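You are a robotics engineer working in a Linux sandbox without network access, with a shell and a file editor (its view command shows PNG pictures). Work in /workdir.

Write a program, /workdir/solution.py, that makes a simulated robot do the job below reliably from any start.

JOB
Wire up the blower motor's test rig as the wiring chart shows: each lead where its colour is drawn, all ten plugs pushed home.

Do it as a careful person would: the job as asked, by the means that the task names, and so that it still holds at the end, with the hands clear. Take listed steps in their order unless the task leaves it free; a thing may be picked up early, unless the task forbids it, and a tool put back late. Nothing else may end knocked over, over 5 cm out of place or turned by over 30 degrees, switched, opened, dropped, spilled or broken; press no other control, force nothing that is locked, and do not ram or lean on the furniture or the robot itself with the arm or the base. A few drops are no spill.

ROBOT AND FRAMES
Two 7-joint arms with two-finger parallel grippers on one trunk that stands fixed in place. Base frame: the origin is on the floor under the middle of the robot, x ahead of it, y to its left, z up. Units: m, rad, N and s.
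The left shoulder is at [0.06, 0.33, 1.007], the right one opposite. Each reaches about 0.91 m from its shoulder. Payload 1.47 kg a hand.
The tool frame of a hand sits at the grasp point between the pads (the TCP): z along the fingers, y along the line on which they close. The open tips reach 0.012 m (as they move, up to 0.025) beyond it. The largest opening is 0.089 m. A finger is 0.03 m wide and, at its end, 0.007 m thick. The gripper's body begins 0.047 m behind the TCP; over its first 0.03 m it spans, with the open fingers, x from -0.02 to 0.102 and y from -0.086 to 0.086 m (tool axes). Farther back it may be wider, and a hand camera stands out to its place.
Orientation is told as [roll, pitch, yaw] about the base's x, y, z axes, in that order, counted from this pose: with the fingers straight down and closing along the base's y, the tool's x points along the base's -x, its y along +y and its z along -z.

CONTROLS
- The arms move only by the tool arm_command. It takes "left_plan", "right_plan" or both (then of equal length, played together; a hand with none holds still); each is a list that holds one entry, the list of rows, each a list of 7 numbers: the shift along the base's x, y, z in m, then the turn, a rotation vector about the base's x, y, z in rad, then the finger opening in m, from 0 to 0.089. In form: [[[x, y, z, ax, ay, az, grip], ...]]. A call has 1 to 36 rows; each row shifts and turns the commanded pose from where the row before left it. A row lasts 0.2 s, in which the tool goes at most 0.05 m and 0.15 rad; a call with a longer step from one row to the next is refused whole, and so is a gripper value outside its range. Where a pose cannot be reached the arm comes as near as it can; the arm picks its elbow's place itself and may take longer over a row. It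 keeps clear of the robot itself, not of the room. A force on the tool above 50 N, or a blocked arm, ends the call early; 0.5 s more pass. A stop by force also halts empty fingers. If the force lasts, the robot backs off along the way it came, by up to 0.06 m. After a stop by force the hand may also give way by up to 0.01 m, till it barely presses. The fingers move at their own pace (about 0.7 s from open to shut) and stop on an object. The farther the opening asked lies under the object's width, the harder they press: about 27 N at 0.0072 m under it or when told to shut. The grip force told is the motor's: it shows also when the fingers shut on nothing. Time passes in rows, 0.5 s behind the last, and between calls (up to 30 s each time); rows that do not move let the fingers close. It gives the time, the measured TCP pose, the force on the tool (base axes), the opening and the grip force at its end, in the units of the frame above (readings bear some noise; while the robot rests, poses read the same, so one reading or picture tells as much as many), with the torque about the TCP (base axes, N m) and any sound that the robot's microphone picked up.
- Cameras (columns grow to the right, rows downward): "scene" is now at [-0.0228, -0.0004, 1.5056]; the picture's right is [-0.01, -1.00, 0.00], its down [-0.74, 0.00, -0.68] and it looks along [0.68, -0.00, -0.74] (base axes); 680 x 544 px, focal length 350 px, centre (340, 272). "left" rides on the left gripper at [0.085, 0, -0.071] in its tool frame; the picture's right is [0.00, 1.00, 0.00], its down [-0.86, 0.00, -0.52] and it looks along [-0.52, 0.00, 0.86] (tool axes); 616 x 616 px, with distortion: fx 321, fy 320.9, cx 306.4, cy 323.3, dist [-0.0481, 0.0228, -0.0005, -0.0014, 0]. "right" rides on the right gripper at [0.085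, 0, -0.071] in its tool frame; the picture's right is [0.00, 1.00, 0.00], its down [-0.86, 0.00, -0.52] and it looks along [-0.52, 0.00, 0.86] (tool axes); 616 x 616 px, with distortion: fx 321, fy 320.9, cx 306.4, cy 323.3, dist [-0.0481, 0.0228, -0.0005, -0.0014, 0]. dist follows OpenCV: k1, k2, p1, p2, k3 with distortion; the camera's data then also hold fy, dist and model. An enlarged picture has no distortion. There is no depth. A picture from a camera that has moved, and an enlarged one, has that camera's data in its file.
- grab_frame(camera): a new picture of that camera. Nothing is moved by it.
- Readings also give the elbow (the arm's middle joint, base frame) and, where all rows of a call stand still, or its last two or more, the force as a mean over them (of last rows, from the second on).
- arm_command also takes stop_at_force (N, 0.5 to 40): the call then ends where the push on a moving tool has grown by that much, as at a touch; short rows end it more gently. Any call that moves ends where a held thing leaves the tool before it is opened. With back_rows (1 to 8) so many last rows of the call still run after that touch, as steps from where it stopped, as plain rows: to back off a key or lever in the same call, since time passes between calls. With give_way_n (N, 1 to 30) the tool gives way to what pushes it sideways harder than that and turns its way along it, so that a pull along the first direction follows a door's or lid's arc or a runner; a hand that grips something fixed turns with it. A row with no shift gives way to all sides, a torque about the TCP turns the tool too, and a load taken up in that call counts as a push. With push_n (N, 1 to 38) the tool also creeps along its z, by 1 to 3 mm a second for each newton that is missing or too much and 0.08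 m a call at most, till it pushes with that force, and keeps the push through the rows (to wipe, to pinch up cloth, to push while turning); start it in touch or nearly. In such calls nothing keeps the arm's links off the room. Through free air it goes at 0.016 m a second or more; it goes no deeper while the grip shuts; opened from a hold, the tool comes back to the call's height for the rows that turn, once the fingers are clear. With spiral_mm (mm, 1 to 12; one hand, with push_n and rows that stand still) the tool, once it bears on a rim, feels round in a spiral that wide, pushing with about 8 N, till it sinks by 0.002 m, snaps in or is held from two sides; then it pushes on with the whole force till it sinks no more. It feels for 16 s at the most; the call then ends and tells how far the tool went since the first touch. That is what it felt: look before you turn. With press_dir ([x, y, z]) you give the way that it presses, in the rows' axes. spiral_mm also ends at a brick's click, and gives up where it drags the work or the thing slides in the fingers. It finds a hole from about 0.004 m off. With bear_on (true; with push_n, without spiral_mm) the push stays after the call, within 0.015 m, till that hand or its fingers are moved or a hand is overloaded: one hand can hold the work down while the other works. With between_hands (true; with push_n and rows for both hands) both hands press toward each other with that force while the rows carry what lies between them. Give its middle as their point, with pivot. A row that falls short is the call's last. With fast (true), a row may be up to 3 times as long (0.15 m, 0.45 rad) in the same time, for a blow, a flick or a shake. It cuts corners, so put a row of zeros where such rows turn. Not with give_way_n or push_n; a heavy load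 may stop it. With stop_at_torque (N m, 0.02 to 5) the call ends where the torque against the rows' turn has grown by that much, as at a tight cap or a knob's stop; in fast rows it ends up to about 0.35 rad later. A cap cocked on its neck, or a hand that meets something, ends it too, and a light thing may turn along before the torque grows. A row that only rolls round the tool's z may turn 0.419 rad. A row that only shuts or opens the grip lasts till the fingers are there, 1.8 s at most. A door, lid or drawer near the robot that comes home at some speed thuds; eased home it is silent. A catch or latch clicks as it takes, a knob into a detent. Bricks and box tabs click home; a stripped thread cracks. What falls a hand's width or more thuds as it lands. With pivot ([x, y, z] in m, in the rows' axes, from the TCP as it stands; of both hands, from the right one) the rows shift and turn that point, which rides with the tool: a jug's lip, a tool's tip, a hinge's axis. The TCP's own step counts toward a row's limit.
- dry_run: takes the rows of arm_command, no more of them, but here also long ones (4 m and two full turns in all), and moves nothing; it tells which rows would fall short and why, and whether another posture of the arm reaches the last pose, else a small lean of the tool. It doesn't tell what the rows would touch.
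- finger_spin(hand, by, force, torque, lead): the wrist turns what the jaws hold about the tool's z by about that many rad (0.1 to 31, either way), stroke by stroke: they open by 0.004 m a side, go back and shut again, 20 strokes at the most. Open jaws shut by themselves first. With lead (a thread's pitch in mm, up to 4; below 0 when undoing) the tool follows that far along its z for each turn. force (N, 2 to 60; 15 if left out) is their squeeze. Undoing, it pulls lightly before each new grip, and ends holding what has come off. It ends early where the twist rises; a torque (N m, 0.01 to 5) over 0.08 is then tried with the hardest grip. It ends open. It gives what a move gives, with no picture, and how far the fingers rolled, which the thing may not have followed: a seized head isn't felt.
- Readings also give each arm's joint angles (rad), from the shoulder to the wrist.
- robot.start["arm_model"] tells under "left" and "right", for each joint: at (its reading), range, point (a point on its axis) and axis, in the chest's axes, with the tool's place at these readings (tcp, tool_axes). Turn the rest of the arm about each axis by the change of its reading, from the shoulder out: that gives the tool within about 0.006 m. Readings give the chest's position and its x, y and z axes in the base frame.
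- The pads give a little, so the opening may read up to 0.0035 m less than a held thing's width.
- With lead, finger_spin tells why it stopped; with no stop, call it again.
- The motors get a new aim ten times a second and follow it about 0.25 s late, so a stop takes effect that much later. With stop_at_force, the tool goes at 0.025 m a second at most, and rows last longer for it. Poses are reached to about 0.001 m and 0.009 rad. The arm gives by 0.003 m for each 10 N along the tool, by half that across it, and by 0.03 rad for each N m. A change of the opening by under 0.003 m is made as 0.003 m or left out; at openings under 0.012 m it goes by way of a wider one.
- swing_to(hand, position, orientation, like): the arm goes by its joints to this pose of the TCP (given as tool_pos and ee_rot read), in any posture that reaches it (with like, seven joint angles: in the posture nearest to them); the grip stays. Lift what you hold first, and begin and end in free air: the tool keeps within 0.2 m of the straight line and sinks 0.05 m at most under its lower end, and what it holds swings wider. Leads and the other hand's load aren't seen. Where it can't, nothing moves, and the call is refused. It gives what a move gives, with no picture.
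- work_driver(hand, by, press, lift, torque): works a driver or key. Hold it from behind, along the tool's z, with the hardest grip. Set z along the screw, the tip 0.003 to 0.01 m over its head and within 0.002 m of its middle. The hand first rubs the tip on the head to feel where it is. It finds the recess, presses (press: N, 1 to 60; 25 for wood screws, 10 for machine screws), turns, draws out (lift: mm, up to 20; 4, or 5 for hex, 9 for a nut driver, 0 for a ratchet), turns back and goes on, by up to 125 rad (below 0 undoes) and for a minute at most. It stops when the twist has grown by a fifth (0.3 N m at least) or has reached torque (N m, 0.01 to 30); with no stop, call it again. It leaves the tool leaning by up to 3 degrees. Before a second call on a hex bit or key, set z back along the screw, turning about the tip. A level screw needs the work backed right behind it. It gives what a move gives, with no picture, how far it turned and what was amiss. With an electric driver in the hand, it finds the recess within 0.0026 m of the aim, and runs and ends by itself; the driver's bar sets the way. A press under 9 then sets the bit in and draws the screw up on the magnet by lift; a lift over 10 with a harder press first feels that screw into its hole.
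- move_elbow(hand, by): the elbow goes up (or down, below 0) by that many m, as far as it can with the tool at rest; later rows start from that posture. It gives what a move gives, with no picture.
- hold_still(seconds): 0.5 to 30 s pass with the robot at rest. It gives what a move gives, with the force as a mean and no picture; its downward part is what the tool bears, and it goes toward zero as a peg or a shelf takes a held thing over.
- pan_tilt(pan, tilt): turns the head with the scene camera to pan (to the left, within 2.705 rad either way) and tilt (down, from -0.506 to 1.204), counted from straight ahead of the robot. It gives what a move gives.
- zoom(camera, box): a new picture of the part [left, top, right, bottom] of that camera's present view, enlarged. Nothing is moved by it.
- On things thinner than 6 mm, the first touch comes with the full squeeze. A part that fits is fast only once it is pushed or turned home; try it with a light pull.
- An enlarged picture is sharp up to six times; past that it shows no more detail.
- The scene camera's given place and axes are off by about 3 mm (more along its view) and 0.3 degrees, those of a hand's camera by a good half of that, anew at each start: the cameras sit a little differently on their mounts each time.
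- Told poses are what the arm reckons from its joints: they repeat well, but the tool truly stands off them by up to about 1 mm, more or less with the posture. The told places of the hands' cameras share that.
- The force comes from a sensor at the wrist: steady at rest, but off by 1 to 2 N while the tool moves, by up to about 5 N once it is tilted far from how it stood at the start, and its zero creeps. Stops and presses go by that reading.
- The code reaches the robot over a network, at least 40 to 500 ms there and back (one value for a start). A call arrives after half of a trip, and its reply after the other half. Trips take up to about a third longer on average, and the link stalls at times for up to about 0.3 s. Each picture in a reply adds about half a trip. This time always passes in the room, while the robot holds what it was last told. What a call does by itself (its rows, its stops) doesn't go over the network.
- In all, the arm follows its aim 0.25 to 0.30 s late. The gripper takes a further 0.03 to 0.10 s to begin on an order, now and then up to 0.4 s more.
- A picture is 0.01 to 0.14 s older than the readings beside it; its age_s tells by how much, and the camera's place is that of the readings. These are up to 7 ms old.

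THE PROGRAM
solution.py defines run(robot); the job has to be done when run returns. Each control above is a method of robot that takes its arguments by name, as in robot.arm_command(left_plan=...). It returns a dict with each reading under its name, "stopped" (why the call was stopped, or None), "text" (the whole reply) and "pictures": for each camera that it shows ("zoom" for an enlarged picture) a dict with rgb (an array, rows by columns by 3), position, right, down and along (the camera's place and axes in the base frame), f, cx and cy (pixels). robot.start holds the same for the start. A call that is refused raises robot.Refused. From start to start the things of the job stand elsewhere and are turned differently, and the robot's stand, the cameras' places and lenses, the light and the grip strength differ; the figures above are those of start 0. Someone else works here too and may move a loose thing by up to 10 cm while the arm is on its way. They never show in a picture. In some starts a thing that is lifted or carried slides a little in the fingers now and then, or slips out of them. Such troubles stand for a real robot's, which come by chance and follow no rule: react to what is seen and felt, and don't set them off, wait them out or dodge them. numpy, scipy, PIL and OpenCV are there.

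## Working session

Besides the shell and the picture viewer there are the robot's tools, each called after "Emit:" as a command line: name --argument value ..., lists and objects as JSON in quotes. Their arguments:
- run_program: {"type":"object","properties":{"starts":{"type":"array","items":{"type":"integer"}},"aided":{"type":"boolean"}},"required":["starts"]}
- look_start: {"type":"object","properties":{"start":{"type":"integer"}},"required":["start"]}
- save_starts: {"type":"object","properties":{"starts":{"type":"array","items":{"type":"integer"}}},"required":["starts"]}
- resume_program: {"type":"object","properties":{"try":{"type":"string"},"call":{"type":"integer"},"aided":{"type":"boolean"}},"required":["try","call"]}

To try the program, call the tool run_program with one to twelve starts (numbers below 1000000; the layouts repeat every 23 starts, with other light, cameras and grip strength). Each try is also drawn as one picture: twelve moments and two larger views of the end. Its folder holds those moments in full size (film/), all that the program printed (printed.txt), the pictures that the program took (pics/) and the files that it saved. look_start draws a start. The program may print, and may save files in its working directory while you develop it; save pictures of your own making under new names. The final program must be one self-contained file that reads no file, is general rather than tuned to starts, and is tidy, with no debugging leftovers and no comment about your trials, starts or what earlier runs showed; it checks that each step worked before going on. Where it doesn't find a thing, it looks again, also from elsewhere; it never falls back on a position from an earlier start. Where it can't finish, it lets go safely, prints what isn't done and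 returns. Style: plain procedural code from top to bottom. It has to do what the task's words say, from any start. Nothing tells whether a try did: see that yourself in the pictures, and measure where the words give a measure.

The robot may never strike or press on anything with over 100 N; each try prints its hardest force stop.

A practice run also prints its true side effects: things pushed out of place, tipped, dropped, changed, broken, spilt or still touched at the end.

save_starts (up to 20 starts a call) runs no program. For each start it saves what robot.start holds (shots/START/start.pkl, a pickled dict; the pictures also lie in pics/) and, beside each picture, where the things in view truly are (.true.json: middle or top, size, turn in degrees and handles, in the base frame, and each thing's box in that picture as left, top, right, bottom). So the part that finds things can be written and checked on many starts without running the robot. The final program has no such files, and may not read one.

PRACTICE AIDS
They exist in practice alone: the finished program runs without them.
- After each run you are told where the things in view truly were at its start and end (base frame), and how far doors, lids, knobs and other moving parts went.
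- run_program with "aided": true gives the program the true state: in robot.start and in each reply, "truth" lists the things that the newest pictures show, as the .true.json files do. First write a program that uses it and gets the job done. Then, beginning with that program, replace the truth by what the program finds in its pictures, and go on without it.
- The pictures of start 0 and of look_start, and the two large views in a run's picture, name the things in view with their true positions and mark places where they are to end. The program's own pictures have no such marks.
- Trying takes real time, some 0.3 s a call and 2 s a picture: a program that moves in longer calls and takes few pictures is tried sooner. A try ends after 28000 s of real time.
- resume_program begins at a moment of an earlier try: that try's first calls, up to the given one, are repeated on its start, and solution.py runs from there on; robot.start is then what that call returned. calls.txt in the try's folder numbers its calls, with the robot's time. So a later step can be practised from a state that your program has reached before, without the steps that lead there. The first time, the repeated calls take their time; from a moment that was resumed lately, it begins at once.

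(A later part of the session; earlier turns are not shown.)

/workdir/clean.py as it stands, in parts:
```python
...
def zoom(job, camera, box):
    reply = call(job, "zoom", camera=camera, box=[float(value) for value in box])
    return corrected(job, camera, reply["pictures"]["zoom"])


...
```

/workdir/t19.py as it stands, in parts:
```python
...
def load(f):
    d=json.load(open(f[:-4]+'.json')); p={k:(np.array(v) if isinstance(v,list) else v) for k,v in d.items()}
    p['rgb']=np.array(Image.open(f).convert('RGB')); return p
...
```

```bash
cd /workdir; cat src/z_debug.py src/x_drop.py; for r in 023_start55 023_start67 023_start74; do ./t28.sh $r; grep -n '!' runs/$r/log.txt | cut -c1-260 | tail -40; done
```

```text
# ======== debugging wrapper (development only)
import pickle as _pk, functools as _ft, time as _time, traceback as _tb
np.set_printoptions(precision=1, suppress=True, linewidth=200)
_LOG = open('log.txt', 'w', buffering=1); _J = {}; _N = [0]; _EV = []
def _log(*a):
    print(f"[{_J['job']['now'].get('clock',0):6.1f} c{_N[0]}]" if _J else '', *a, file=_LOG)
def _true(colour, near):
    T = [t for t in (_J['job']['now'].get('truth') or []) if t['name'] == colour + ' plug']
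    if not T: return None
    t = min(T, key=lambda t: np.linalg.norm(np.array(t['centre']) - near))
    if np.linalg.norm(np.array(t['centre']) - near) > 0.06: return None
    R = plug_axes((t['yaw'] + 90) * DEG, (t['tilt'] - 90) * DEG)
    return np.array(t['centre']) - R[:, 0] * 0.0085, wrap((t['yaw'] + 90) * DEG), (t['tilt'] - 90) * DEG
def _plug(p):
    if p is None: return 'None'
    s = f"{p['colour']} {p['place']*1e3} yaw {p['yaw']/DEG:.0f} pitch {p['pitch']/DEG:.0f}"
    if 'seen' in p: s += f" seen {p['seen']:.2f} bare {p['bare']:.2f}"
    t = _true(p['colour'], p['place'])
    if t and 'behind' not in p: s += f" ERR {(p['place']-t[0])*1e3} {wrap(p['yaw']-t[1])/DEG:.0f} {(p['pitch']-t[2])/DEG:.0f}"
    return s
def _grip(g):
    if not g: return 'None'
    e = Rotation.from_matrix(g['pose'][1] @ np.diag([-1., 1, -1])).as_euler('xyz') / DEG
    return f"{g['hand']} {g['pose'][0]*1e3} rpy {e} op {g['opening']*1e3:.0f} fl {g['floor']*1e3:.0f} off {g['hold']['offset'][::2]*1e3} roll {g.get('roll',0)/DEG:.0f}"
def _wrap(name, before=None, after=None):
    f = globals()[name]
    @_ft.wraps(f)
    def g(*a, **k):
        if before: before(*a, **k)
        r = f(*a, **k)
        if after: after(r, *a, **k)
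        return r
    globals()[name] = g
def _ev(s): _EV.append(s); _log('EVENT', s)
def _call(r, job, control, **k):
    _J['job'] = job
    h = 'left' if 'left_plan' in k else 'right' if 'right_plan' in k else k.get('hand')
    if r.get('stopped') or r.get('heard'):
        _log('   !', control, (r.get('stopped') or '').replace('stopped in ','')[:52], r.get('heard'), h and (np.array(r[h+'_tool_pos'])*1e3, r[h+'_contact_force'], r[h+'_finger_gap']))
    if _J.get('feed') and h:
        hold, socket, colour = _J['feed']; p, R = pose_of(job, h)
        tip = p + R @ (hold['offset'] + hold['turn'][0] * 0.032) - socket_place(job['rig'][h], socket)
        t = _true(colour, p)
        _log('      f', tip*1e3, 'F', np.array(r[h+'_contact_force']), 'T', r[h+'_ft_torque'], t and f"true d{t[0][0]*1e3+32-690:.1f} p{t[2]/DEG:.0f} y{t[1]/DEG:.0f} off{R.T@(t[0]-p)*1e3}")
_wrap('call', after=_call)
class _Robot:
    def __init__(s, r): s.r = r; s.start = r.start; s.Refused = r.Refused
    def __getattr__(s, n):
        def f(**k):
            _N[0] += 1
            return getattr(s.r, n)(**k)
        return f
def _cal(r, job):
    for c in ('left', 'right', 'scene')[:3*r]: _log('rig', c, job['rig'][c]['origin']*1e3, f"yaw {job['rig'][c]['yaw']/DEG:.2f}", 'bias', job['bias'][c]*1e3)
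_wrap('calibrate', after=_cal)
_wrap('feel_bench', after=lambda r, job, hand, view, e: _log('felt', hand, f'{r*1e3:.1f} expected {e*1e3:.1f}'))
def _save(name, obj):
    _pk.dump(obj, open(f'{name}_{_N[0]:04d}.pkl', 'wb'))
def _state(job): return {k: v for k, v in job.items() if k not in ('robot', 'now', 'scene')} | {'now': {k: v for k, v in job['now'].items() if k != 'pictures'}}
def _app(job, view, clutter, colours, failed):
    _save('job', _state(job) | {'view': {k: v for k, v in view.items() if k != 'tint'}})
    _J['c0'] = _N[0]; _log('== find', *[c[:3] + '<' + o[:3] for c in colours for o in colours if o != c and crossings(view, o, c)], 'x')
def _app2(r, *a):
    if not r: return _ev('NOWAY')
    g = r['goal']; rig = _J['job']['rig']['scene']
    _log('approach', r['hand'], _plug(r['plug']), '' if 'area' in r['plug'] else 'GUESS', 'behind', round(r['thing'].get('behind', 0)*1e3), 'rank', r['rank'][:2], f"{r['rank'][2]*1e3:.0f}", g and (g['socket'], g['landing'] is not None and from_rig(rig, [*g['landing'], 0])[:2]*1e3, round(g['cost']*1e3)))
_wrap('approach', before=_app, after=_app2)
_wrap('standing_out', after=lambda r, view, rig, socket, colour: (_log('socket', socket, colour, r and round(r*1e3)), _save('sock', {'view': {k: v for k, v in view.items() if k != 'tint'}, 'rig': rig, 'socket': socket, 'colour': colour})))
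_wrap('check_sockets', after=lambda r, job: _ev(f"check{len(job['seated'])}"))
_wrap('push_home', after=lambda r, job, hand, socket, gap: _ev(f'push{socket}'))
_wrap('work_on', before=lambda *a: _J.update(n=len(_EV)), after=lambda r, *a: len(_EV) > _J['n'] or _ev('look'))
def _views(r, job, grip, middle):
    _save('views', {'views': [{k: v for k, v in w.items() if k not in ('tint', 'leads', 'plugs')} for w in r], 'grip': grip, 'middle': middle, 'job': _state(job)})
_wrap('close_views', after=_views)
_wrap('refine_plug', after=lambda r, views, plug: (_log('refined', _plug(r)), r is None and _ev('lost')))
_wrap('seating_grip', after=lambda r, job, hand, plug, goal, views=(): _log('seating_grip', hand, plug['colour'], goal['socket'], _grip(r), 'dry', _J.pop('dry', 0)))
_wrap('shifting_grip', after=lambda r, job, hands, thing, views=(): _log('shifting_grip', round(thing.get('behind', 0)*1e3), _grip(r), 'dry', _J.pop('dry', 0)))
_wrap('shift_poses', after=lambda r, *a: _log('shift to', r and r[-1][0]*1e3, 'dry', _J.pop('dry', 0)))
_wrap('set_grip', after=lambda r, job, hand, grip: grip or _J.update(gap=r))
_wrap('take', before=lambda *a: _J.update(gap=None), after=lambda r, job, grip, width: (_log('take', r, 'gap', _J['gap']), r or _ev('notake')))
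_wrap('swing', before=lambda job, hand: np.abs(np.subtract(job['now'][hand+'_joint angles'], WAITING_JOINTS)).max() > 0.3 and _log('   swing', hand, job['now'][hand+'_joint angles']), after=lambda r, *a: r or _ev('REFUSED'))
_wrap('reachable', after=lambda r, job, hand, poses: r or _J.update(dry=_J.get('dry', 0) + 1))
_wrap('shift', after=lambda r, job, view, grip, thing, plug: _ev(('shift' if thing is plug else f"cable{thing['behind']*100:.0f}") + ('' if r else 'FAIL')))
_wrap('seat', after=lambda r, job, grip, plug, goal: _ev(f"{plug['colour'][:3]}{goal['socket']}{grip['hand'][0].upper()}" + ('' if r else 'FAIL')))
_wrap('move', after=lambda r, job, hand, poses, *a, **k: r or _log('   move short', hand, 'at', pose_of(job, hand)[0]*1e3, 'aim', poses[-1][0]*1e3, job['now'][hand+'_joint angles']))
def _hold(r, picture, colour, hold):
    p, R = picture['tool']; t = _true(colour, p); s = ''
    if t: s = f" true off {R.T@(t[0]-p)*1e3} pitch {t[2]/DEG:.0f}"
    def d(h): return f"{h['offset']*1e3} pitch {np.arcsin((R@h['turn'].T)[2,0])/DEG:.1f}"
    _log('hold', d(hold), '->', r and d(r), s)
    _save('hold', {'picture': picture, 'colour': colour, 'hold': hold, 'true': t})
_wrap('measure_hold', after=_hold)
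_wrap('feed', before=lambda job, hand, hold, socket: _J.update(feed=(hold, socket, job['chart'][socket])),
      after=lambda r, *a: (_J.update(feed=None), _log('feed', r), r == 'home' or _ev(r)))
_run = run
def run(robot):
    t0 = _time.time()
    try: _run(_Robot(robot))
    except Exception:
        _log(_tb.format_exc()); raise
    finally: print(' '.join(_EV), f'{_time.time()-t0:.0f}s')


_RNG = np.random.default_rng(int(_time.time() * 1e3) % 100000); _carry = carry
def carry(job, hand, poses, pulls):
    if _RNG.random() < 0.3:
        k = _RNG.integers(1, len(poses))
        if _carry(job, hand, poses[:k], pulls):
            _ev(f'DROP{k}/{len(poses)}'); set_grip(job, hand, 0.02); set_grip(job, hand, 0.0)
        return False
    return _carry(job, hand, poses, pulls)
|35 x: yel1L|78 x: yel4L|115 x: blu7L|158 x: blu9R|195 x: lost|205 x: gre8L|251 x: gre5L|292 x: red2R|336 x: DROP2/3 red0LFAIL check7|381 x: lost|391 x: lost|401 x: cable4FAIL|422 x: cable4FAIL|433 x: cable6FAIL|454 x: bla6R|498 x: bla3L|535 x: NOWAY check9|559 x: lost|569 x: lost|579 x: cable4FAIL|601 x: lost|611 x: lost|621 x: cable4FAIL|642 x: cable6FAIL|663 x: lost|673 x: lost|683 x: cable4FAIL|704 x: cable4FAIL|726 x: cable4FAIL|748 x: cable6FAIL|770 x: NOWAY check9|794 x: lost|804 x: lost|814 x: cable4FAIL|835 x: lost|845 x: lost|855 x: cable4FAIL|877 x: cable4FAIL|898 x: cable4FAIL|919 x: cable6FAIL|941 x: cable6FAIL|962 x: lost|972 x: lost|982 x: NOWAY check9
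3:[  31.5 c19]    ! arm_command row 13 (left hand): the force on the tool changed by None (array([512.6, 557.8, 745.1]), [-0.2, 0.2, 0.4], 0.0115)
5:[  52.7 c31]    ! arm_command row 18 (right hand): the force on the tool changed b None (array([ 511.5, -211.5,  745.4]), [-0.6, -0.1, 0.8], 0.0115)
28:[ 157.7 c71]    ! arm_command  snap (array([663.1, 301.3, 787.1]), [-10.1, 0.1, -0.2], 0.012)
51:[ 210.9 c109]    ! arm_command  snap (array([661.6,  86.2, 787.6]), [-8.1, 0.5, 0.0], 0.012)
76:[ 335.7 c152]    ! arm_command  snap (array([ 662.5, -100.8,  786.3]), [-8.7, 0.9, 0.1], 0.012)
99:[ 388.1 c189]    ! arm_command  snap (array([ 662. , -236.5,  788.3]), [-7.7, 0.1, -0.1], 0.012)
135:[ 515.5 c245]    ! arm_command  snap (array([ 662.6, -176. ,  785.3]), [-7.4, -3.0, -2.2], 0.012)
161:[ 572.5 c285]    ! arm_command  snap (array([662.5,  31.8, 787. ]), [-11.8, 0.1, 1.6], 0.012)
190:[ 683.7 c330]    ! arm_command  snap (array([662.6, 211.2, 784.4]), [-9.0, -0.1, -0.5], 0.012)
204:[ 716.5 c353]    ! arm_command  thud (array([519.9,  60.5, 813.2]), [0.3, -0.2, 0.2], 0.0199)
236:[ 797.6 c415]    ! arm_command row 4 (left hand): the force on the tool changed by  None (array([511.4, 206.5, 815.2]), [3.5, 0.1, -1.0], 0.0032)
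253:[ 845.6 c447]    ! arm_command row 6 (left hand): the force on the tool changed by  None (array([529.2, 191. , 845.6]), [3.6, 0.6, -2.3], 0.0029)
282:[ 960.9 c491]    ! arm_command  snap (array([662.7, -47.3, 788.5]), [-11.2, -0.6, 0.1], 0.012)
305:[1013.8 c529]    ! arm_command  snap (array([660.8, 166.8, 786.8]), [-8.1, 1.2, -0.1], 0.012)
348:[1097.2 c593]    ! arm_command row 9 (left hand): the force on the tool changed by  None (array([514.8, 234.7, 837. ]), [2.4, -0.8, -1.5], 0.0032)
371:[1154.7 c635]    ! arm_command row 6 (left hand): the force on the tool changed by  None (array([514.4, 188.2, 823.4]), [0.1, -0.4, -0.1], 0.0029)
382:[1189.6 c656]    ! arm_command row 13 (left hand): the force on the tool changed by None (array([546.3, 146.7, 830.6]), [2.6, 1.1, -1.0], 0.0032)
404:[1250.0 c697]    ! arm_command row 6 (left hand): the force on the tool changed by  None (array([514.1, 152. , 825.2]), [3.4, 0.7, -0.8], 0.0032)
414:[1283.1 c718]    ! arm_command row 3 (right hand): the force on the tool changed by None (array([511.8, 192.1, 823.7]), [2.8, 0.4, -1.4], 0.0032)
420:[1294.9 c724]    ! swing_to stopped (right hand): the force on the tool passed i None (array([622.5,  38.4, 796.5]), [-5.6, 0.6, -0.2], 0.0232)
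428:[1312.7 c740]    ! arm_command row 5 (right hand): the force on the tool changed by None (array([515.6, 193.3, 823.7]), [3.3, 0.5, -1.3], 0.0029)
440:[1351.0 c762]    ! arm_command row 6 (left hand): the force on the tool changed by  None (array([524.6, 229.1, 827.3]), [3.7, -1.0, -1.0], 0.0032)
480:[1440.2 c828]    ! arm_command row 10 (left hand): the force on the tool changed by None (array([515.7, 148.7, 822.6]), [2.4, 0.7, -1.0], 0.0032)
502:[1498.3 c869]    ! arm_command row 14 (left hand): the force on the tool changed by None (array([552.9, 122.5, 824. ]), [2.0, 0.9, -0.2], 0.0032)
513:[1530.9 c891]    ! arm_command row 5 (left hand): the force on the tool changed by  None (array([512. , 160.8, 827.3]), [2.7, 0.5, -0.7], 0.0029)
523:[1566.6 c912]    ! arm_command row 13 (right hand): the force on the tool changed b None (array([547.1, 124.2, 827.2]), [3.2, 2.4, -1.7], 0.0032)
533:[1600.5 c934]    ! arm_command row 4 (left hand): the force on the tool changed by  None (array([517.7, 180.7, 828.5]), [2.9, -0.5, -0.8], 0.0029)
543:[1633.5 c955]    ! arm_command row 12 (left hand): the force on the tool changed by None (array([542.7, 146.3, 833.2]), [2.5, 0.9, -0.9], 0.0032)
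|35 x: yel1L|76 x: yel4L|118 x: missed gre8R|177 x: gre5L|218 x: DROP1/7 red2RFAIL check4|262 x: DROP2/7 bla6RFAIL check4|308 x: blu7R|352 x: blu9R|390 x: shiftFAIL|412 x: look|422 x: shift|442 x: shift|462 x: red2R|508 x: DROP1/3 red0LFAIL check7|553 x: red0R|594 x: shift|614 x: lost|624 x: stuck stuck bla6RFAIL check8|735 x: lost|745 x: look|755 x: NOWAY check8|780 x: lost|790 x: lost|800 x: lost|810 x: look|820 x: NOWAY check8|844 x: lost|854 x: look|864 x: NOWAY check8
3:[  31.6 c19]    ! arm_command row 15 (left hand): the force on the tool changed by None (array([504.9,  94.7, 745.1]), [-0.1, 0.1, 0.1], 0.0116)
5:[  58.8 c31]    ! arm_command row 18 (right hand): the force on the tool changed b None (array([ 603.5, -584.8,  745.2]), [-0.4, 0.3, 0.7], 0.0116)
27:[ 153.1 c70]    ! arm_command  snap (array([661.7, 153.1, 787.5]), [-7.7, 1.1, 0.1], 0.0119)
54:[ 217.6 c112]    ! arm_command  snap (array([665.8, -62.8, 787.8]), [-13.4, -0.2, -1.2], 0.0119)
90:[ 349.4 c170]    ! arm_command  snap (array([ 663.5, -332.2,  790.3]), [-11.6, 0.7, -2.6], 0.0119)
118:[ 412.6 c212]    ! arm_command  snap (array([ 662.1, -112.7,  788.1]), [-7.9, -0.8, -1.4], 0.0119)
154:[ 522.9 c279]    ! arm_command  thud (array([ 586.5, -603. , 1174.8]), [0.2, 0.1, -0.3], 0.02)
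194:[ 666.0 c346]    ! arm_command  snap (array([ 663.2, -251.6,  788.1]), [-7.4, 1.2, -3.9], 0.0119)
217:[ 724.8 c384]    ! arm_command  snap (array([ 662.7, -386.8,  787.1]), [-7.6, -0.2, -1.8], 0.0119)
236:[ 754.8 c404]    ! arm_command row 4 (right hand): the force on the tool changed by None (array([ 578.6, -395.5,  802.7]), [1.2, 0.7, -1.5], 0.0119)
239:[ 764.0 c409]    ! arm_command row 4 (right hand): the force on the tool passed its None (array([ 574.5, -397. ,  853.7]), [11.5, 4.9, -10.8], 0.0227)
242:[ 765.5 c410]    ! swing_to stopped (right hand): the force on the tool passed i None (array([ 561. , -402.4,  855.7]), [23.3, 12.6, -18.2], 0.0189)
304:[ 975.1 c502]    ! arm_command  snap (array([663.6,  72.4, 787.3]), [-14.5, -0.3, -0.9], 0.0119)
352:[1105.1 c588]    ! arm_command  snap (array([664.2, 197.8, 786.1]), [-8.6, 0.2, -1.2], 0.0119)
369:[1147.2 c609]    ! arm_command row 2 (right hand): the force on the tool changed by None (array([ 588.7, -475.7,  758.4]), [0.7, 0.6, 1.3], 0.0119)
|35 x: gre8R|80 x: gre5L|123 x: DROP6/7 yel4RFAIL check2|173 x: DROP3/7 yel1LFAIL check2|219 x: yel1L|262 x: yel4L|300 x: DROP4/7 bla6RFAIL check4|348 x: bla6R|391 x: bla3L|430 x: blu7L|476 x: blu9R|514 x: DROP2/7 red2RFAIL check8|559 x: shift|580 x: NOWAY check8|605 x: NOWAY check8|629 x: NOWAY check8
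3:[  32.0 c19]    ! arm_command row 13 (left hand): the force on the tool changed by None (array([507., 445., 745.]), [-0.7, 0.0, -0.1], 0.0115)
5:[  54.1 c31]    ! arm_command row 13 (right hand): the force on the tool changed b None (array([ 507.3, -334.7,  744.9]), [-0.1, 0.1, 0.5], 0.0125)
31:[ 154.9 c74]    ! arm_command  snap (array([ 663.8, -233.1,  789.2]), [-15.2, -0.6, -0.7], 0.012)
59:[ 221.1 c117]    ! arm_command  snap (array([666.3, -16.5, 787.7]), [-13.5, -1.2, -1.8], 0.012)
74:[ 300.5 c144]    ! arm_command  thud (array([588.4,  82.7, 925.2]), [-0.5, -0.5, 0.2], 0.0199)
96:[ 400.8 c191]    ! arm_command  thud (array([ 586.5,   23.2, 1173.1]), [0.4, 0.1, 0.2], 0.0199)
128:[ 531.1 c256]    ! arm_command  snap (array([665.9, 253.6, 787.1]), [-7.7, -0.2, -1.1], 0.012)
150:[ 589.5 c293]    ! arm_command  snap (array([666.3,  37.5, 787.3]), [-7.9, 1.0, 0.0], 0.012)
165:[ 666.7 c319]    ! arm_command  thud (array([ 580.6,   56.8, 1094. ]), [-1.0, -0.2, 0.3], 0.0199)
197:[ 794.2 c384]    ! arm_command  snap (array([664.7, -98.9, 786.5]), [-11.8, -1.3, 1.4], 0.012)
222:[ 856.8 c424]    ! arm_command  snap (array([665.5, 118.6, 787.7]), [-10.0, 0.3, -0.8], 0.012)
251:[ 988.2 c470]    ! arm_command  snap (array([ 667. , -145.5,  787.1]), [-8.3, -2.7, -1.5], 0.012)
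275:[1045.1 c508]    ! arm_command  snap (array([ 664.4, -287.3,  786.5]), [-10.9, -0.6, -1.0], 0.012)
289:[1089.5 c531]    ! arm_command  thud (array([ 589.8, -521.3, 1174.2]), [-0.8, 0.0, 0.0], 0.0199)
312:[1146.0 c571]    ! arm_command row 7 (right hand): the force on the tool changed by None (array([ 705.9, -563.9,  745.2]), [0.5, -0.1, 0.4], 0.0199)
316:[1171.5 c578]    ! arm_command  thud, thud (array([ 340.1, -580.6,  980.1]), [1.1, -0.1, -0.3], 0.024)
```

```bash
cd /workdir; sed -n 408,424p runs/023_start55/log.txt | cut -c1-300; echo; sed -n 226,250p runs/023_start67/log.txt | cut -c1-300; echo; sed -n 296,320p runs/023_start74/log.txt | cut -c1-300; ls runs/023_start67 | head -80 | tr '\n' ' '; cat t27.py
```

```text
[1262.9 c704] seating_grip left red 0 None dry 0
[1262.9 c705] shifting_grip 60 right [521.5 196.2 746.1] rpy [   0.     0.  -144.9] op 14 fl 1 off [ 0.  23.4] roll 0 dry 0
[1262.9 c705] approach right red [469.5 167.2 726.2] yaw -152 pitch 0 GUESS behind 60 rank (1, 0) 1571 None
[1271.5 c712] shifting_grip 45 right [509.  193.9 770.9] rpy [   0.     0.  -141.9] op 14 fl 1 off [ 0. 18.] roll 0 dry 0
[1271.5 c713] shift to [572.8  88.9 771.9] dry 0
[1279.9 c717] take True gap 0.0032
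[1283.1 c718]    ! arm_command row 3 (right hand): the force on the tool changed by None (array([511.8, 192.1, 823.7]), [2.8, 0.4, -1.4], 0.0032)
[1283.1 c718]    move short right at [511.8 192.1 823.7] aim [572.8  88.9 826.9] [0.52, 1.063, 0.681, 0.99, -0.616, 1.269, 0.445]
[1285.8 c719]    move short right at [558.3 192.1 823.9] aim [587.8 192.2 823.7] [0.703, 1.333, 0.593, 0.38, -0.579, 1.489, 0.251]
[1291.8 c722] EVENT cable4FAIL
[1292.8 c723]    move short right at [556.7 190.7 839.3] aim [ 340. -580.  980.] [0.735, 1.283, 0.382, 0.403, -0.368, 1.484, 0.22]
[1292.8 c723]    swing right [0.735, 1.283, 0.382, 0.403, -0.368, 1.484, 0.22]
[1294.9 c724]    ! swing_to stopped (right hand): the force on the tool passed i None (array([622.5,  38.4, 796.5]), [-5.6, 0.6, -0.2], 0.0232)
[1294.9 c726] == find x
[1294.9 c726] seating_grip left red 0 None dry 0
[1294.9 c727] shifting_grip 60 right [523.8 212.8 746.1] rpy [   0.     0.  -148.9] op 14 fl 1 off [ 0.  23.4] roll 0 dry 0
[1294.9 c727] approach right red [469.9 188.  726.2] yaw -153 pitch 0 GUESS behind 60 rank (1, 0) 1575 None

[ 731.8 c390] seating_grip right black 6 None dry 0
[ 731.8 c390] seating_grip left black 3 None dry 0
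[ 731.8 c390] seating_grip right black 6 None dry 0
[ 731.8 c390] seating_grip left black 3 None dry 0
[ 731.8 c391] shifting_grip 0 right [ 597.9 -360.2  746.2] rpy [  0.    0.  -91.2] op 20 fl 1 off [-3.  20.1] roll 0 dry 0
[ 731.8 c391] approach right red [ 597.9 -363.2  726.1] yaw -91 pitch 0 ERR [-1.3  6.3  0.1] 7 0  behind 0 rank (2, 0) 1292 None
[ 740.3 c397] refined red [ 598.7 -366.5  728.7] yaw -99 pitch 5 seen 0.96 bare 0.02 ERR [-0.4  3.   2.7] -1 5
[ 740.3 c398] shifting_grip 0 right [ 600.9 -353.   747.4] rpy [  0.   -5.1 -98.9] op 20 fl 1 off [-12.   19.8] roll 0 dry 0
[ 740.3 c399] shift to [ 560.9 -427.9  748.4] dry 0
[ 749.3 c403] take True gap 0.0119
[ 754.8 c404]    ! arm_command row 4 (right hand): the force on the tool changed by None (array([ 578.6, -395.5,  802.7]), [1.2, 0.7, -1.5], 0.0119)
[ 754.8 c404]    move short right at [ 578.6 -395.5  802.7] aim [ 560.9 -427.9  803.4] [-1.166, 1.002, 1.314, 1.932, -1.162, 1.227, -0.897]
[ 761.5 c408] EVENT shiftFAIL
[ 764.0 c409]    ! arm_command row 4 (right hand): the force on the tool passed its None (array([ 574.5, -397. ,  853.7]), [11.5, 4.9, -10.8], 0.0227)
[ 764.0 c409]    move short right at [ 574.5 -397.   853.7] aim [ 340. -580.  980.] [-1.302, 0.983, 1.463, 1.976, -1.103, 1.237, -1.112]
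[ 764.0 c409]    swing right [-1.302, 0.983, 1.463, 1.976, -1.103, 1.237, -1.112]
[ 765.5 c410]    ! swing_to stopped (right hand): the force on the tool passed i None (array([ 561. , -402.4,  855.7]), [23.3, 12.6, -18.2], 0.0189)
[ 765.5 c412] == find x
[ 765.5 c412] seating_grip left red 0 None dry 0
[ 765.5 c413] seating_grip right red 2 right [ 585.1 -398.2  748.4] rpy [  0.  -10.  -88.9] op 20 fl 1 off [-6.9 23.8] roll 0 dry 0
[ 765.5 c413] approach right red [ 585.4 -409.1  726.1] yaw -89 pitch 0 ERR [-2.2  2.4  0.1] 5 0  behind 0 rank (2, 0) 322 (2, array([604.6, 300.9]), 0)
[ 769.2 c414]    move short right at [ 519.9 -437.1  852. ] aim [ 525.8 -432.   846.9] [-1.442, 0.901, 1.52, 2.122, -1.157, 1.321, -0.965]
[ 774.1 c419] refined red [ 587.7 -410.2  726.2] yaw -94 pitch 0 seen 1.00 bare 0.00 ERR [0.1 1.3 0.2] -0 0
[ 774.1 c419] seating_grip right red 2 None dry 0
[ 774.1 c419] EVENT look

[1115.4 c548] socket 5 green 1
[1117.9 c550] socket 6 black 1
[1119.8 c552] socket 7 blue 1
[1121.6 c554] socket 8 green 2
[1123.5 c556] socket 9 blue 2
[1127.8 c557] EVENT check8
[1127.8 c559] == find x
[1127.8 c559] seating_grip left red 2 None dry 0
[1127.8 c559] seating_grip right red 2 None dry 0
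[1127.8 c559] seating_grip left red 2 None dry 0
[1127.8 c559] seating_grip right red 2 None dry 0
[1127.8 c560] shifting_grip 0 right [ 702.6 -563.8  745.9] rpy [   0.     0.  -120.3] op 20 fl 1 off [ 3. 20.] roll 0 dry 0
[1127.8 c560] approach right red [ 704.1 -561.2  725.9] yaw 60 pitch 0 ERR [-4.9 -0.7 -0. ] -2 0  behind 0 rank (2, 0) 1324 None
[1137.1 c566] refined red [ 707.7 -561.7  725.9] yaw 62 pitch 0 seen 0.99 bare 0.00 ERR [-1.3 -1.2 -0.1] 0 0
[1137.1 c567] shifting_grip 0 right [ 706.3 -564.4  745.9] rpy [   0.     0.  -117.9] op 20 fl 1 off [ 3. 20.] roll 0 dry 0
[1137.1 c568] shift to [ 574.1 -338.8  746.9] dry 0
[1146.0 c571]    ! arm_command row 7 (right hand): the force on the tool changed by None (array([ 705.9, -563.9,  745.2]), [0.5, -0.1, 0.4], 0.0199)
[1146.0 c571]    move short right at [ 705.9 -563.9  745.2] aim [ 706.3 -564.4  745.9] [-0.801, 1.279, 0.951, 1.023, -0.979, 1.246, -1.056]
[1148.2 c573] take True gap 0.012
[1167.2 c577] EVENT shift
[1171.5 c578]    ! arm_command  thud, thud (array([ 340.1, -580.6,  980.1]), [1.1, -0.1, -0.3], 0.024)
[1171.5 c580] == find x
[1171.5 c580] EVENT NOWAY
[1175.4 c582] socket 0 red None
[1177.1 c584] socket 1 yellow 4
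calls.txt film film.png hold_0049.pkl hold_0057.pkl hold_0090.pkl hold_0094.pkl hold_0132.pkl hold_0140.pkl hold_0154.pkl hold_0191.pkl hold_0195.pkl hold_0232.pkl hold_0276.pkl hold_0322.pkl hold_0330.pkl hold_0366.pkl hold_0370.pkl hold_0476.pkl hold_0484.pkl hold_0522.pkl hold_0567.pkl hold_0571.pkl hold_0638.pkl hold_0646.pkl hold_0677.pkl job_0035.pkl job_0076.pkl job_0118.pkl job_0177.pkl job_0218.pkl job_0262.pkl job_0308.pkl job_0352.pkl job_0390.pkl job_0412.pkl job_0422.pkl job_0442.pkl job_0462.pkl job_0508.pkl job_0553.pkl job_0594.pkl job_0614.pkl job_0624.pkl job_0735.pkl job_0745.pkl job_0755.pkl job_0780.pkl job_0790.pkl job_0800.pkl job_0810.pkl job_0820.pkl job_0844.pkl job_0854.pkl job_0864.pkl log.txt pics printed.txt sock_0240.pkl sock_0242.pkl sock_0244.pkl sock_0246.pkl sock_0249.pkl sock_0251.pkl sock_0253.pkl sock_0255.pkl sock_0257.pkl sock_0259.pkl sock_0285.pkl sock_0287.pkl sock_0289.pkl sock_0291.pkl sock_0294.pkl sock_0296.pkl sock_0298.pkl sock_0300.pkl sock_0302.pkl sock_0304.pkl sock_0530.pkl sock_0532.pkl # head view RGB + labels: t27.py run:call ...
import t19; from t19 import *
PAL=np.array([(0,0,255),(0,220,255),(0,170,0),(255,80,0),(0,0,0),(200,200,200),(110,110,110)],np.uint8)
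def head_view(pair,job):
    pics=[load(f) for f in pair]
    for p in pics: p['position']=p['position']+job['bias']['scene']
    it=iter(pics); t19.head_picture=lambda job,pts: next(it); return bench_view(job)
def view_of(run,call):
    run='runs/'+run; f=f'{run}/job_{int(call):04d}.pkl'; job=pickle.load(open(f,'rb'))
    P=head_pairs(run); J=sorted(glob.glob(run+'/job_*.pkl'))
    return job,head_view(P[len(P)-len(J)+J.index(f)],job)
if __name__=='__main__':
    rows=[]; lab='-l' in sys.argv
    for a in [b.split(':')[0]+':'+c for b in sys.argv[1:] if b!='-l' for c in b.split(':')[1].split(',')]:
        job,v=view_of(*a.split(':')); s=np.s_[60:360,200:1400]
        im=np.uint8(np.clip(v['tint'][...,::-1]*170,0,255)); L=PAL[v['labels']].copy()
        for p in loose_plugs(v):
            q=cells_of(v,[p['place'],p['place']+0.035*heading(p['yaw'])]).astype(int)[:,::-1]
            cv2.arrowedLine(L if lab else im,tuple(map(int,q[0])),tuple(map(int,q[1])),(255,0,255),1)
        im=im[s][::-1,::-1].copy(); cv2.putText(im,a,(5,22),0,0.8,(0,0,255),2)
        rows.append(im if lab else cv2.resize(im,(800,200),interpolation=cv2.INTER_AREA))
        if lab: rows.append(L[s][::-1,::-1])
    if not lab:
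        if len(rows)%2: rows.append(rows[0]*0)
        rows=[np.hstack(rows[i:i+2]) for i in range(0,len(rows),2)]
    cv2.imwrite('v/a.png',np.vstack(rows))
```

```bash
cd /workdir; sed -n 400,414p runs/023_start67/calls.txt | cut -c1-400; echo; sed -n 718,727p runs/023_start55/calls.txt | cut -c1-400; ls runs/023_start67/pics | sed -n 1,400p | tr '\n' ' ' | cut -c1-1500
```

```text
400 743.1 s arm_command
401 746.0 s arm_command
402 748.0 s arm_command
403 749.3 s arm_command
404 754.8 s arm_command
405 756.1 s arm_command
406 759.1 s arm_command
407 760.3 s arm_command
408 761.5 s arm_command
409 764.0 s arm_command
410 765.5 s swing_to
411 765.8 s zoom
412 766.4 s zoom
413 767.8 s dry_run
414 769.2 s arm_command

718 1283.1 s arm_command
719 1285.8 s arm_command
720 1289.5 s arm_command
721 1290.6 s arm_command
722 1291.8 s arm_command
723 1292.8 s arm_command
724 1294.9 s swing_to
725 1295.0 s zoom
726 1295.4 s zoom
727 1295.8 s dry_run
000_left.json 000_left.png 000_right.json 000_right.png 000_scene.json 000_scene.png 005_scene.json 005_scene.png 006_zoom.json 006_zoom.png 007_zoom.json 007_zoom.png 008_zoom.json 008_zoom.png 009_zoom.json 009_zoom.png 010_zoom.json 010_zoom.png 013_left.json 013_left.png 015_left.json 015_left.png 017_left.json 017_left.png 020_left.json 020_left.png 028_right.json 028_right.png 031_right.json 031_right.png 033_right.json 033_right.png 035_right.json 035_right.png 042_zoom.json 042_zoom.png 043_zoom.json 043_zoom.png 047_left.json 047_left.png 050_left.json 050_left.png 052_left.json 052_left.png 060_zoom.json 060_zoom.png 072_zoom.json 072_zoom.png 094_zoom.json 094_zoom.png 095_zoom.json 095_zoom.png 098_left.json 098_left.png 101_left.json 101_left.png 103_left.json 103_left.png 111_zoom.json 111_zoom.png 116_zoom.json 116_zoom.png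 142_zoom.json 142_zoom.png 143_zoom.json 143_zoom.png 146_right.json 146_right.png 149_right.json 149_right.png 151_right.json 151_right.png 158_zoom.json 158_zoom.png 169_zoom.json 169_zoom.png 185_zoom.json 185_zoom.png 209_zoom.json 209_zoom.png 210_zoom.json 210_zoom.png 213_left.json 213_left.png 215_left.json 215_left.png 217_left.json 217_left.png 225_zoom.json 225_zoom.png 229_zoom.json 229_zoom.png 253_zoom.json 253_zoom.png 254_zoom.json 254_zoom.png 257_right.json 257_right.png 259_right.json 259_right.png 261_right.json 261_right.png 268_zoom.json 268_zoom.png 277_left.json 277_left.png 279_left.json 279_left.png 281_left.json 28
```

```bash
cd /workdir; python3 - <<'E'
import glob,json,re
fs=sorted(glob.glob('runs/023_start67/pics/*.json'))
for f in fs:
    n=int(f.split('/')[-1][:3]) if f.split('/')[-1][3]=='_' else int(f.split('/')[-1][:4])
    if 470<n<540:
        j=json.load(open(f)); print(f.split('/')[-1], [round(v,3) for v in j.get('position',[])], j.get('time') or j.get('clock'))
E
./t27.py 023_start67:390,412,422 2>/dev/null || python3 t27.py 023_start67:390,412,422,442,594,614,624,735
```

```text
472_right.json [0.589, -0.562, 0.918] None
474_right.json [0.525, -0.516, 0.918] None
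476_right.json [0.525, -0.516, 0.883] None
489_zoom.json [-0.019, 0.0, 1.511] None
490_zoom.json [-0.019, 0.0, 1.511] None
493_right.json [0.65, -0.382, 0.917] None
495_right.json [0.594, -0.326, 0.916] None
497_right.json [0.595, -0.326, 0.882] None
509_zoom.json [-0.019, 0.0, 1.511] None
510_zoom.json [-0.019, 0.0, 1.511] None
514_right.json [0.686, -0.449, 0.902] None
516_right.json [0.621, -0.403, 0.902] None
518_right.json [0.623, -0.411, 0.867] None
525_zoom.json [0.634, -0.42, 0.822] None
534_zoom.json [0.469, 0.073, 0.886] None
```

View /workdir/v/a.png

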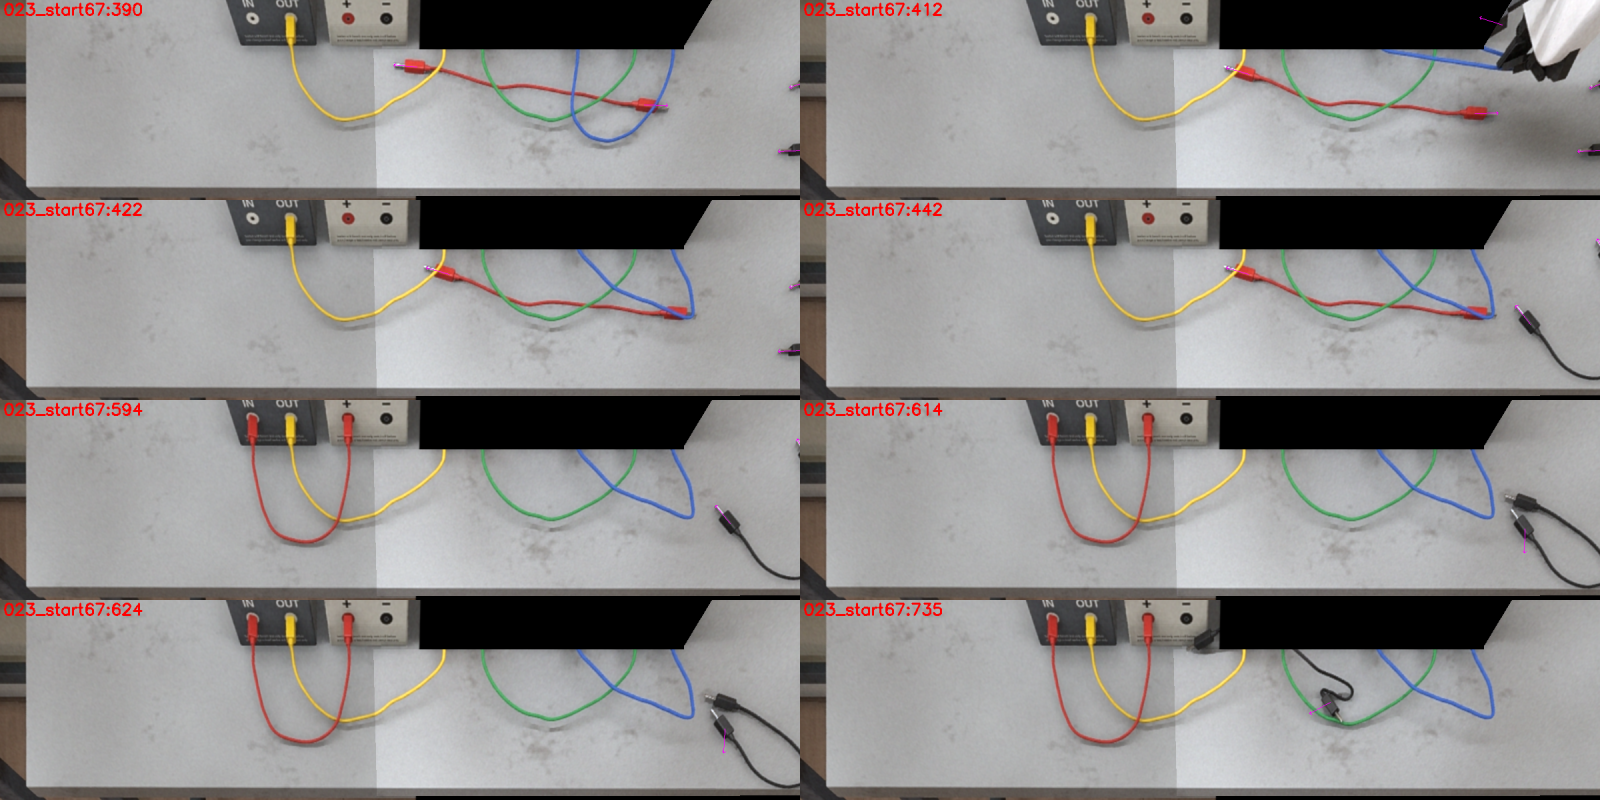

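```bash
cd /workdir; sed -i 's/s=np.s_\[60:360,200:1400\]/s=np.s_[40:440,0:1600] if "-w" in sys.argv else np.s_[60:360,200:1400]/; s/if b!=.-l. for/if b[0]!="-" for/' t27.py; python3 t27.py -w 023_start74:514,559,580 023_start55:336,381,422
```

```text
(no output)
```

View /workdir/v/a.png

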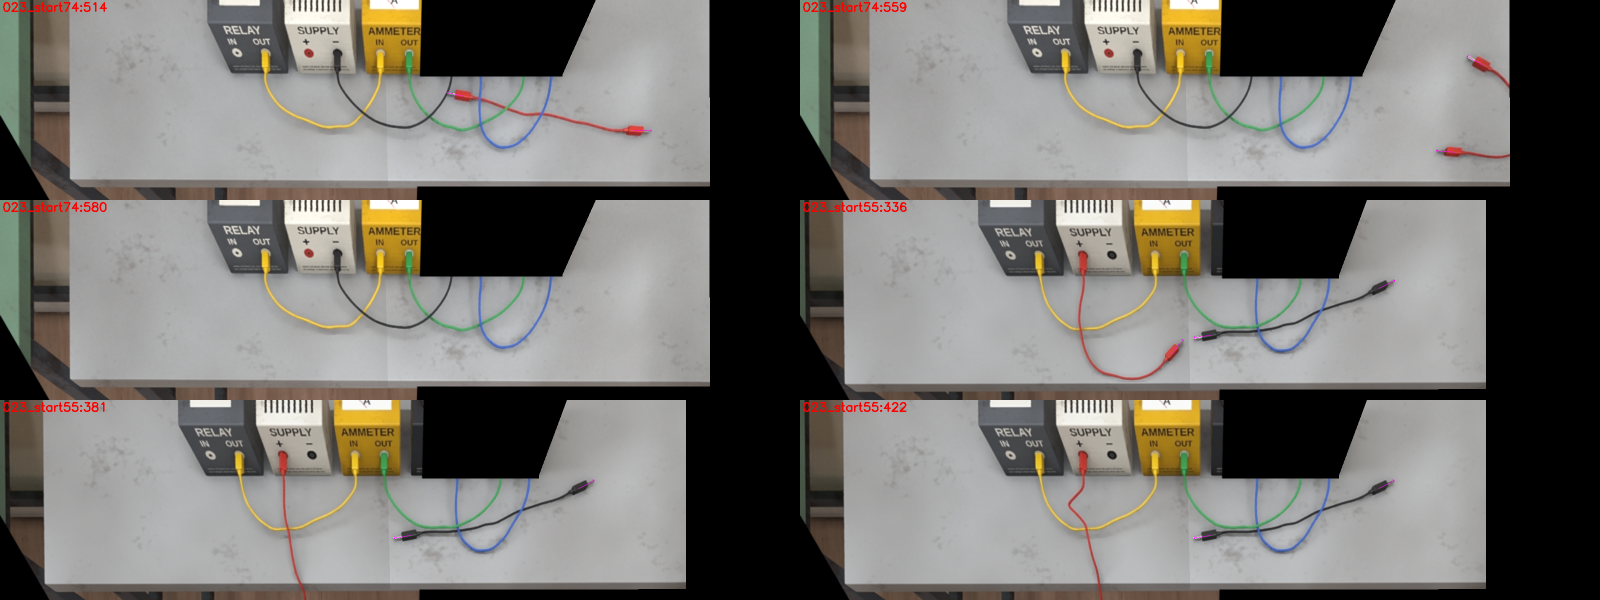

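```bash
cd /workdir; cat > solution.py <<'E'
import numpy as np, cv2
def run(robot):
    s = robot.start
    print(s['right_tool_pos'], s['right_ee_rot'], s['right_finger_gap'], s['right_contact_force'])
    def snap(k):
        a = robot.grab_frame(camera='right')['pictures']['right']['rgb']
        b = robot.zoom(camera='scene', box=[380, 150, 680, 400])['pictures']['zoom']['rgb']
        cv2.imwrite(f's{k}.png', np.hstack([cv2.resize(a, (500, 500)), cv2.resize(b, (600, 500))])[..., ::-1])
    snap(0)
    r = robot.arm_command(right_plan=[[[0, 0, 0.01, 0, 0, 0, 0.024]] * 5], stop_at_force=8)
    print(r['stopped'], r['right_contact_force'], r.get('heard'))
    snap(1)
    r = robot.arm_command(right_plan=[[[-0.008, -0.003, 0.012, 0, 0, 0, 0.024]] * 8], stop_at_force=8)
    print(r['stopped'], r['right_contact_force'], r.get('heard'))
    snap(2)
E
```

```text
(no output)
```

Emit:
resume_program --try "023_start74" --call 577 --aided true

```text
start 74: the program ran to its end; ended at 1179 s after 8 calls; force stops 0; side effects: rig red lead a on the floor; rig red lead b on the floor; picture: runs/024_start74/film.png
truly, at the start (base frame, m): green test lead middle [0.631, 0.136, 0.723]; green plug middle [0.63, 0.32, 0.726], turned 0.0 degrees; green plug middle [0.633, -0.047, 0.726], turned -180.0 degrees; red test lead middle [0.608, -0.296, 0.723]; red plug middle [0.646, -0.116, 0.726], turned -10.0 degrees; red plug middle [0.576, -0.477, 0.726], turned 176.0 degrees; blue test lead middle [0.599, 0.31, 0.723]; blue plug middle [0.606, 0.493, 0.726], turned -2.0 degrees; blue plug middle [0.595, 0.127, 0.726], turned 178.0 degrees; black test lead middle [0.594, -0.303, 0.724]; black plug middle [0.551, -0.128, 0.726], turned 3.0 degrees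; black plug middle [0.656, -0.475, 0.726], turned -163.0 degrees; yellow test lead middle [0.583, 0.21, 0.724]; yellow plug middle [0.625, 0.387, 0.726], turned -14.0 degrees; yellow plug middle [0.541, 0.031, 0.726], turned 166.0 degrees
truly, at the end (base frame, m): green test lead middle [0.599, -0.124, 0.75]; green plug middle [0.683, -0.017, 0.765], turned -90.0 degrees; green plug middle [0.683, -0.233, 0.765], turned -90.0 degrees; red test lead middle [0.38, -0.28, 0.004]; red plug middle [0.487, -0.366, 0.006], turned 85.0 degrees; red plug middle [0.448, -0.149, 0.007], turned 124.0 degrees; blue test lead middle [0.586, -0.214, 0.75]; blue plug middle [0.683, -0.152, 0.765], turned -90.0 degrees; blue plug middle [0.683, -0.287, 0.765], turned -114.0 degrees; black test lead middle [0.598, 0.008, 0.755]; black plug middle [0.683, -0.098, 0.765], turned 88.0 degrees; black plug middle [0.683, 0.118, 0.765], turned 29.0 degrees; yellow test lead middle [0.6, 0.145, 0.751]; yellow plug middle [0.683, 0.037, 0.765], turned 90.0 degrees; yellow plug middle [0.683, 0.253, 0.765], turned 90.0 degrees
[0.5735, -0.3385, 0.817] [-0.002, 0.002, -2.451] 0.0199 [0.7, -0.5, -0.3]
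None [0.6, -0.1, -0.3] thud, thud, thud
None [0.7, -0.1, -0.2] None
```

Emit:
resume_program --try "023_start67" --call 408 --aided true

```text
start 67: the program ran to its end; ended at 768 s after 8 calls; force stops 0; side effects: rig blue lead is still touched; picture: runs/025_start67/film.png
truly, at the start (base frame, m): green test lead middle [0.633, 0.037, 0.723]; green plug middle [0.641, 0.221, 0.726], turned -3.0 degrees; green plug middle [0.623, -0.146, 0.726], turned 175.0 degrees; red test lead middle [0.636, -0.198, 0.723]; red plug middle [0.656, -0.015, 0.726], turned -6.0 degrees; red plug middle [0.612, -0.38, 0.726], turned 173.0 degrees; blue test lead middle [0.566, 0.199, 0.724]; blue plug middle [0.565, 0.383, 0.726], turned 1.0 degrees; blue plug middle [0.57, 0.016, 0.726], turned -176.0 degrees; black test lead middle [0.562, -0.313, 0.723]; black plug middle [0.563, -0.129, 0.726], turned 0.0 degrees; black plug middle [0.561, -0.496, 0.726], turned 180.0 degrees; yellow test lead middle [0.571, 0.102, 0.723]; yellow plug middle [0.549, 0.284, 0.726], turned 7.0 degrees; yellow plug middle [0.594, -0.08, 0.726], turned -173.0 degrees
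truly, at the end (base frame, m): green test lead middle [0.598, -0.225, 0.753]; green plug middle [0.683, -0.117, 0.765], turned -90.0 degrees; green plug middle [0.683, -0.333, 0.765], turned -90.0 degrees; red test lead middle [0.608, -0.238, 0.723]; red plug middle [0.649, -0.06, 0.726], turned -17.0 degrees; red plug middle [0.587, -0.42, 0.726], turned 176.0 degrees; blue test lead middle [0.602, -0.35, 0.8]; blue plug middle [0.683, -0.387, 0.766], turned -89.0 degrees; blue plug middle [0.683, -0.252, 0.765], turned -89.0 degrees; black test lead middle [0.594, -0.696, 0.723]; black plug middle [0.534, -0.589, 0.726], turned 4.0 degrees; black plug middle [0.635, -0.604, 0.726], turned 21.0 degrees; yellow test lead middle [0.6, 0.05, 0.751]; yellow plug middle [0.683, -0.063, 0.765], turned -90.0 degrees; yellow plug middle [0.682, 0.153, 0.765], turned -90.0 degrees
[0.5895, -0.3882, 0.8208] [0.0, -0.089, -1.623] 0.0235 [3.3, 1.1, -4.1]
stopped in row 3 (right hand): the force on the tool changed by as much as was asked; the commanded pose now lies on the row's line, as far along as the tool got [2.9, 1.7, -3.7] None
stopped in row 2 (right hand): the force on the tool changed by as much as was asked; the commanded pose now lies on the row's line, as far along as the tool got [4.3, 1.9, -4.1] None
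```

```bash
cd /workdir; python3 -c "
import cv2,numpy as np
cv2.imwrite('v/a.png',np.vstack([cv2.imread('runs/024_start74/s0.png'),cv2.imread('runs/025_start67/s0.png')]))"
```

```text
(no output)
```

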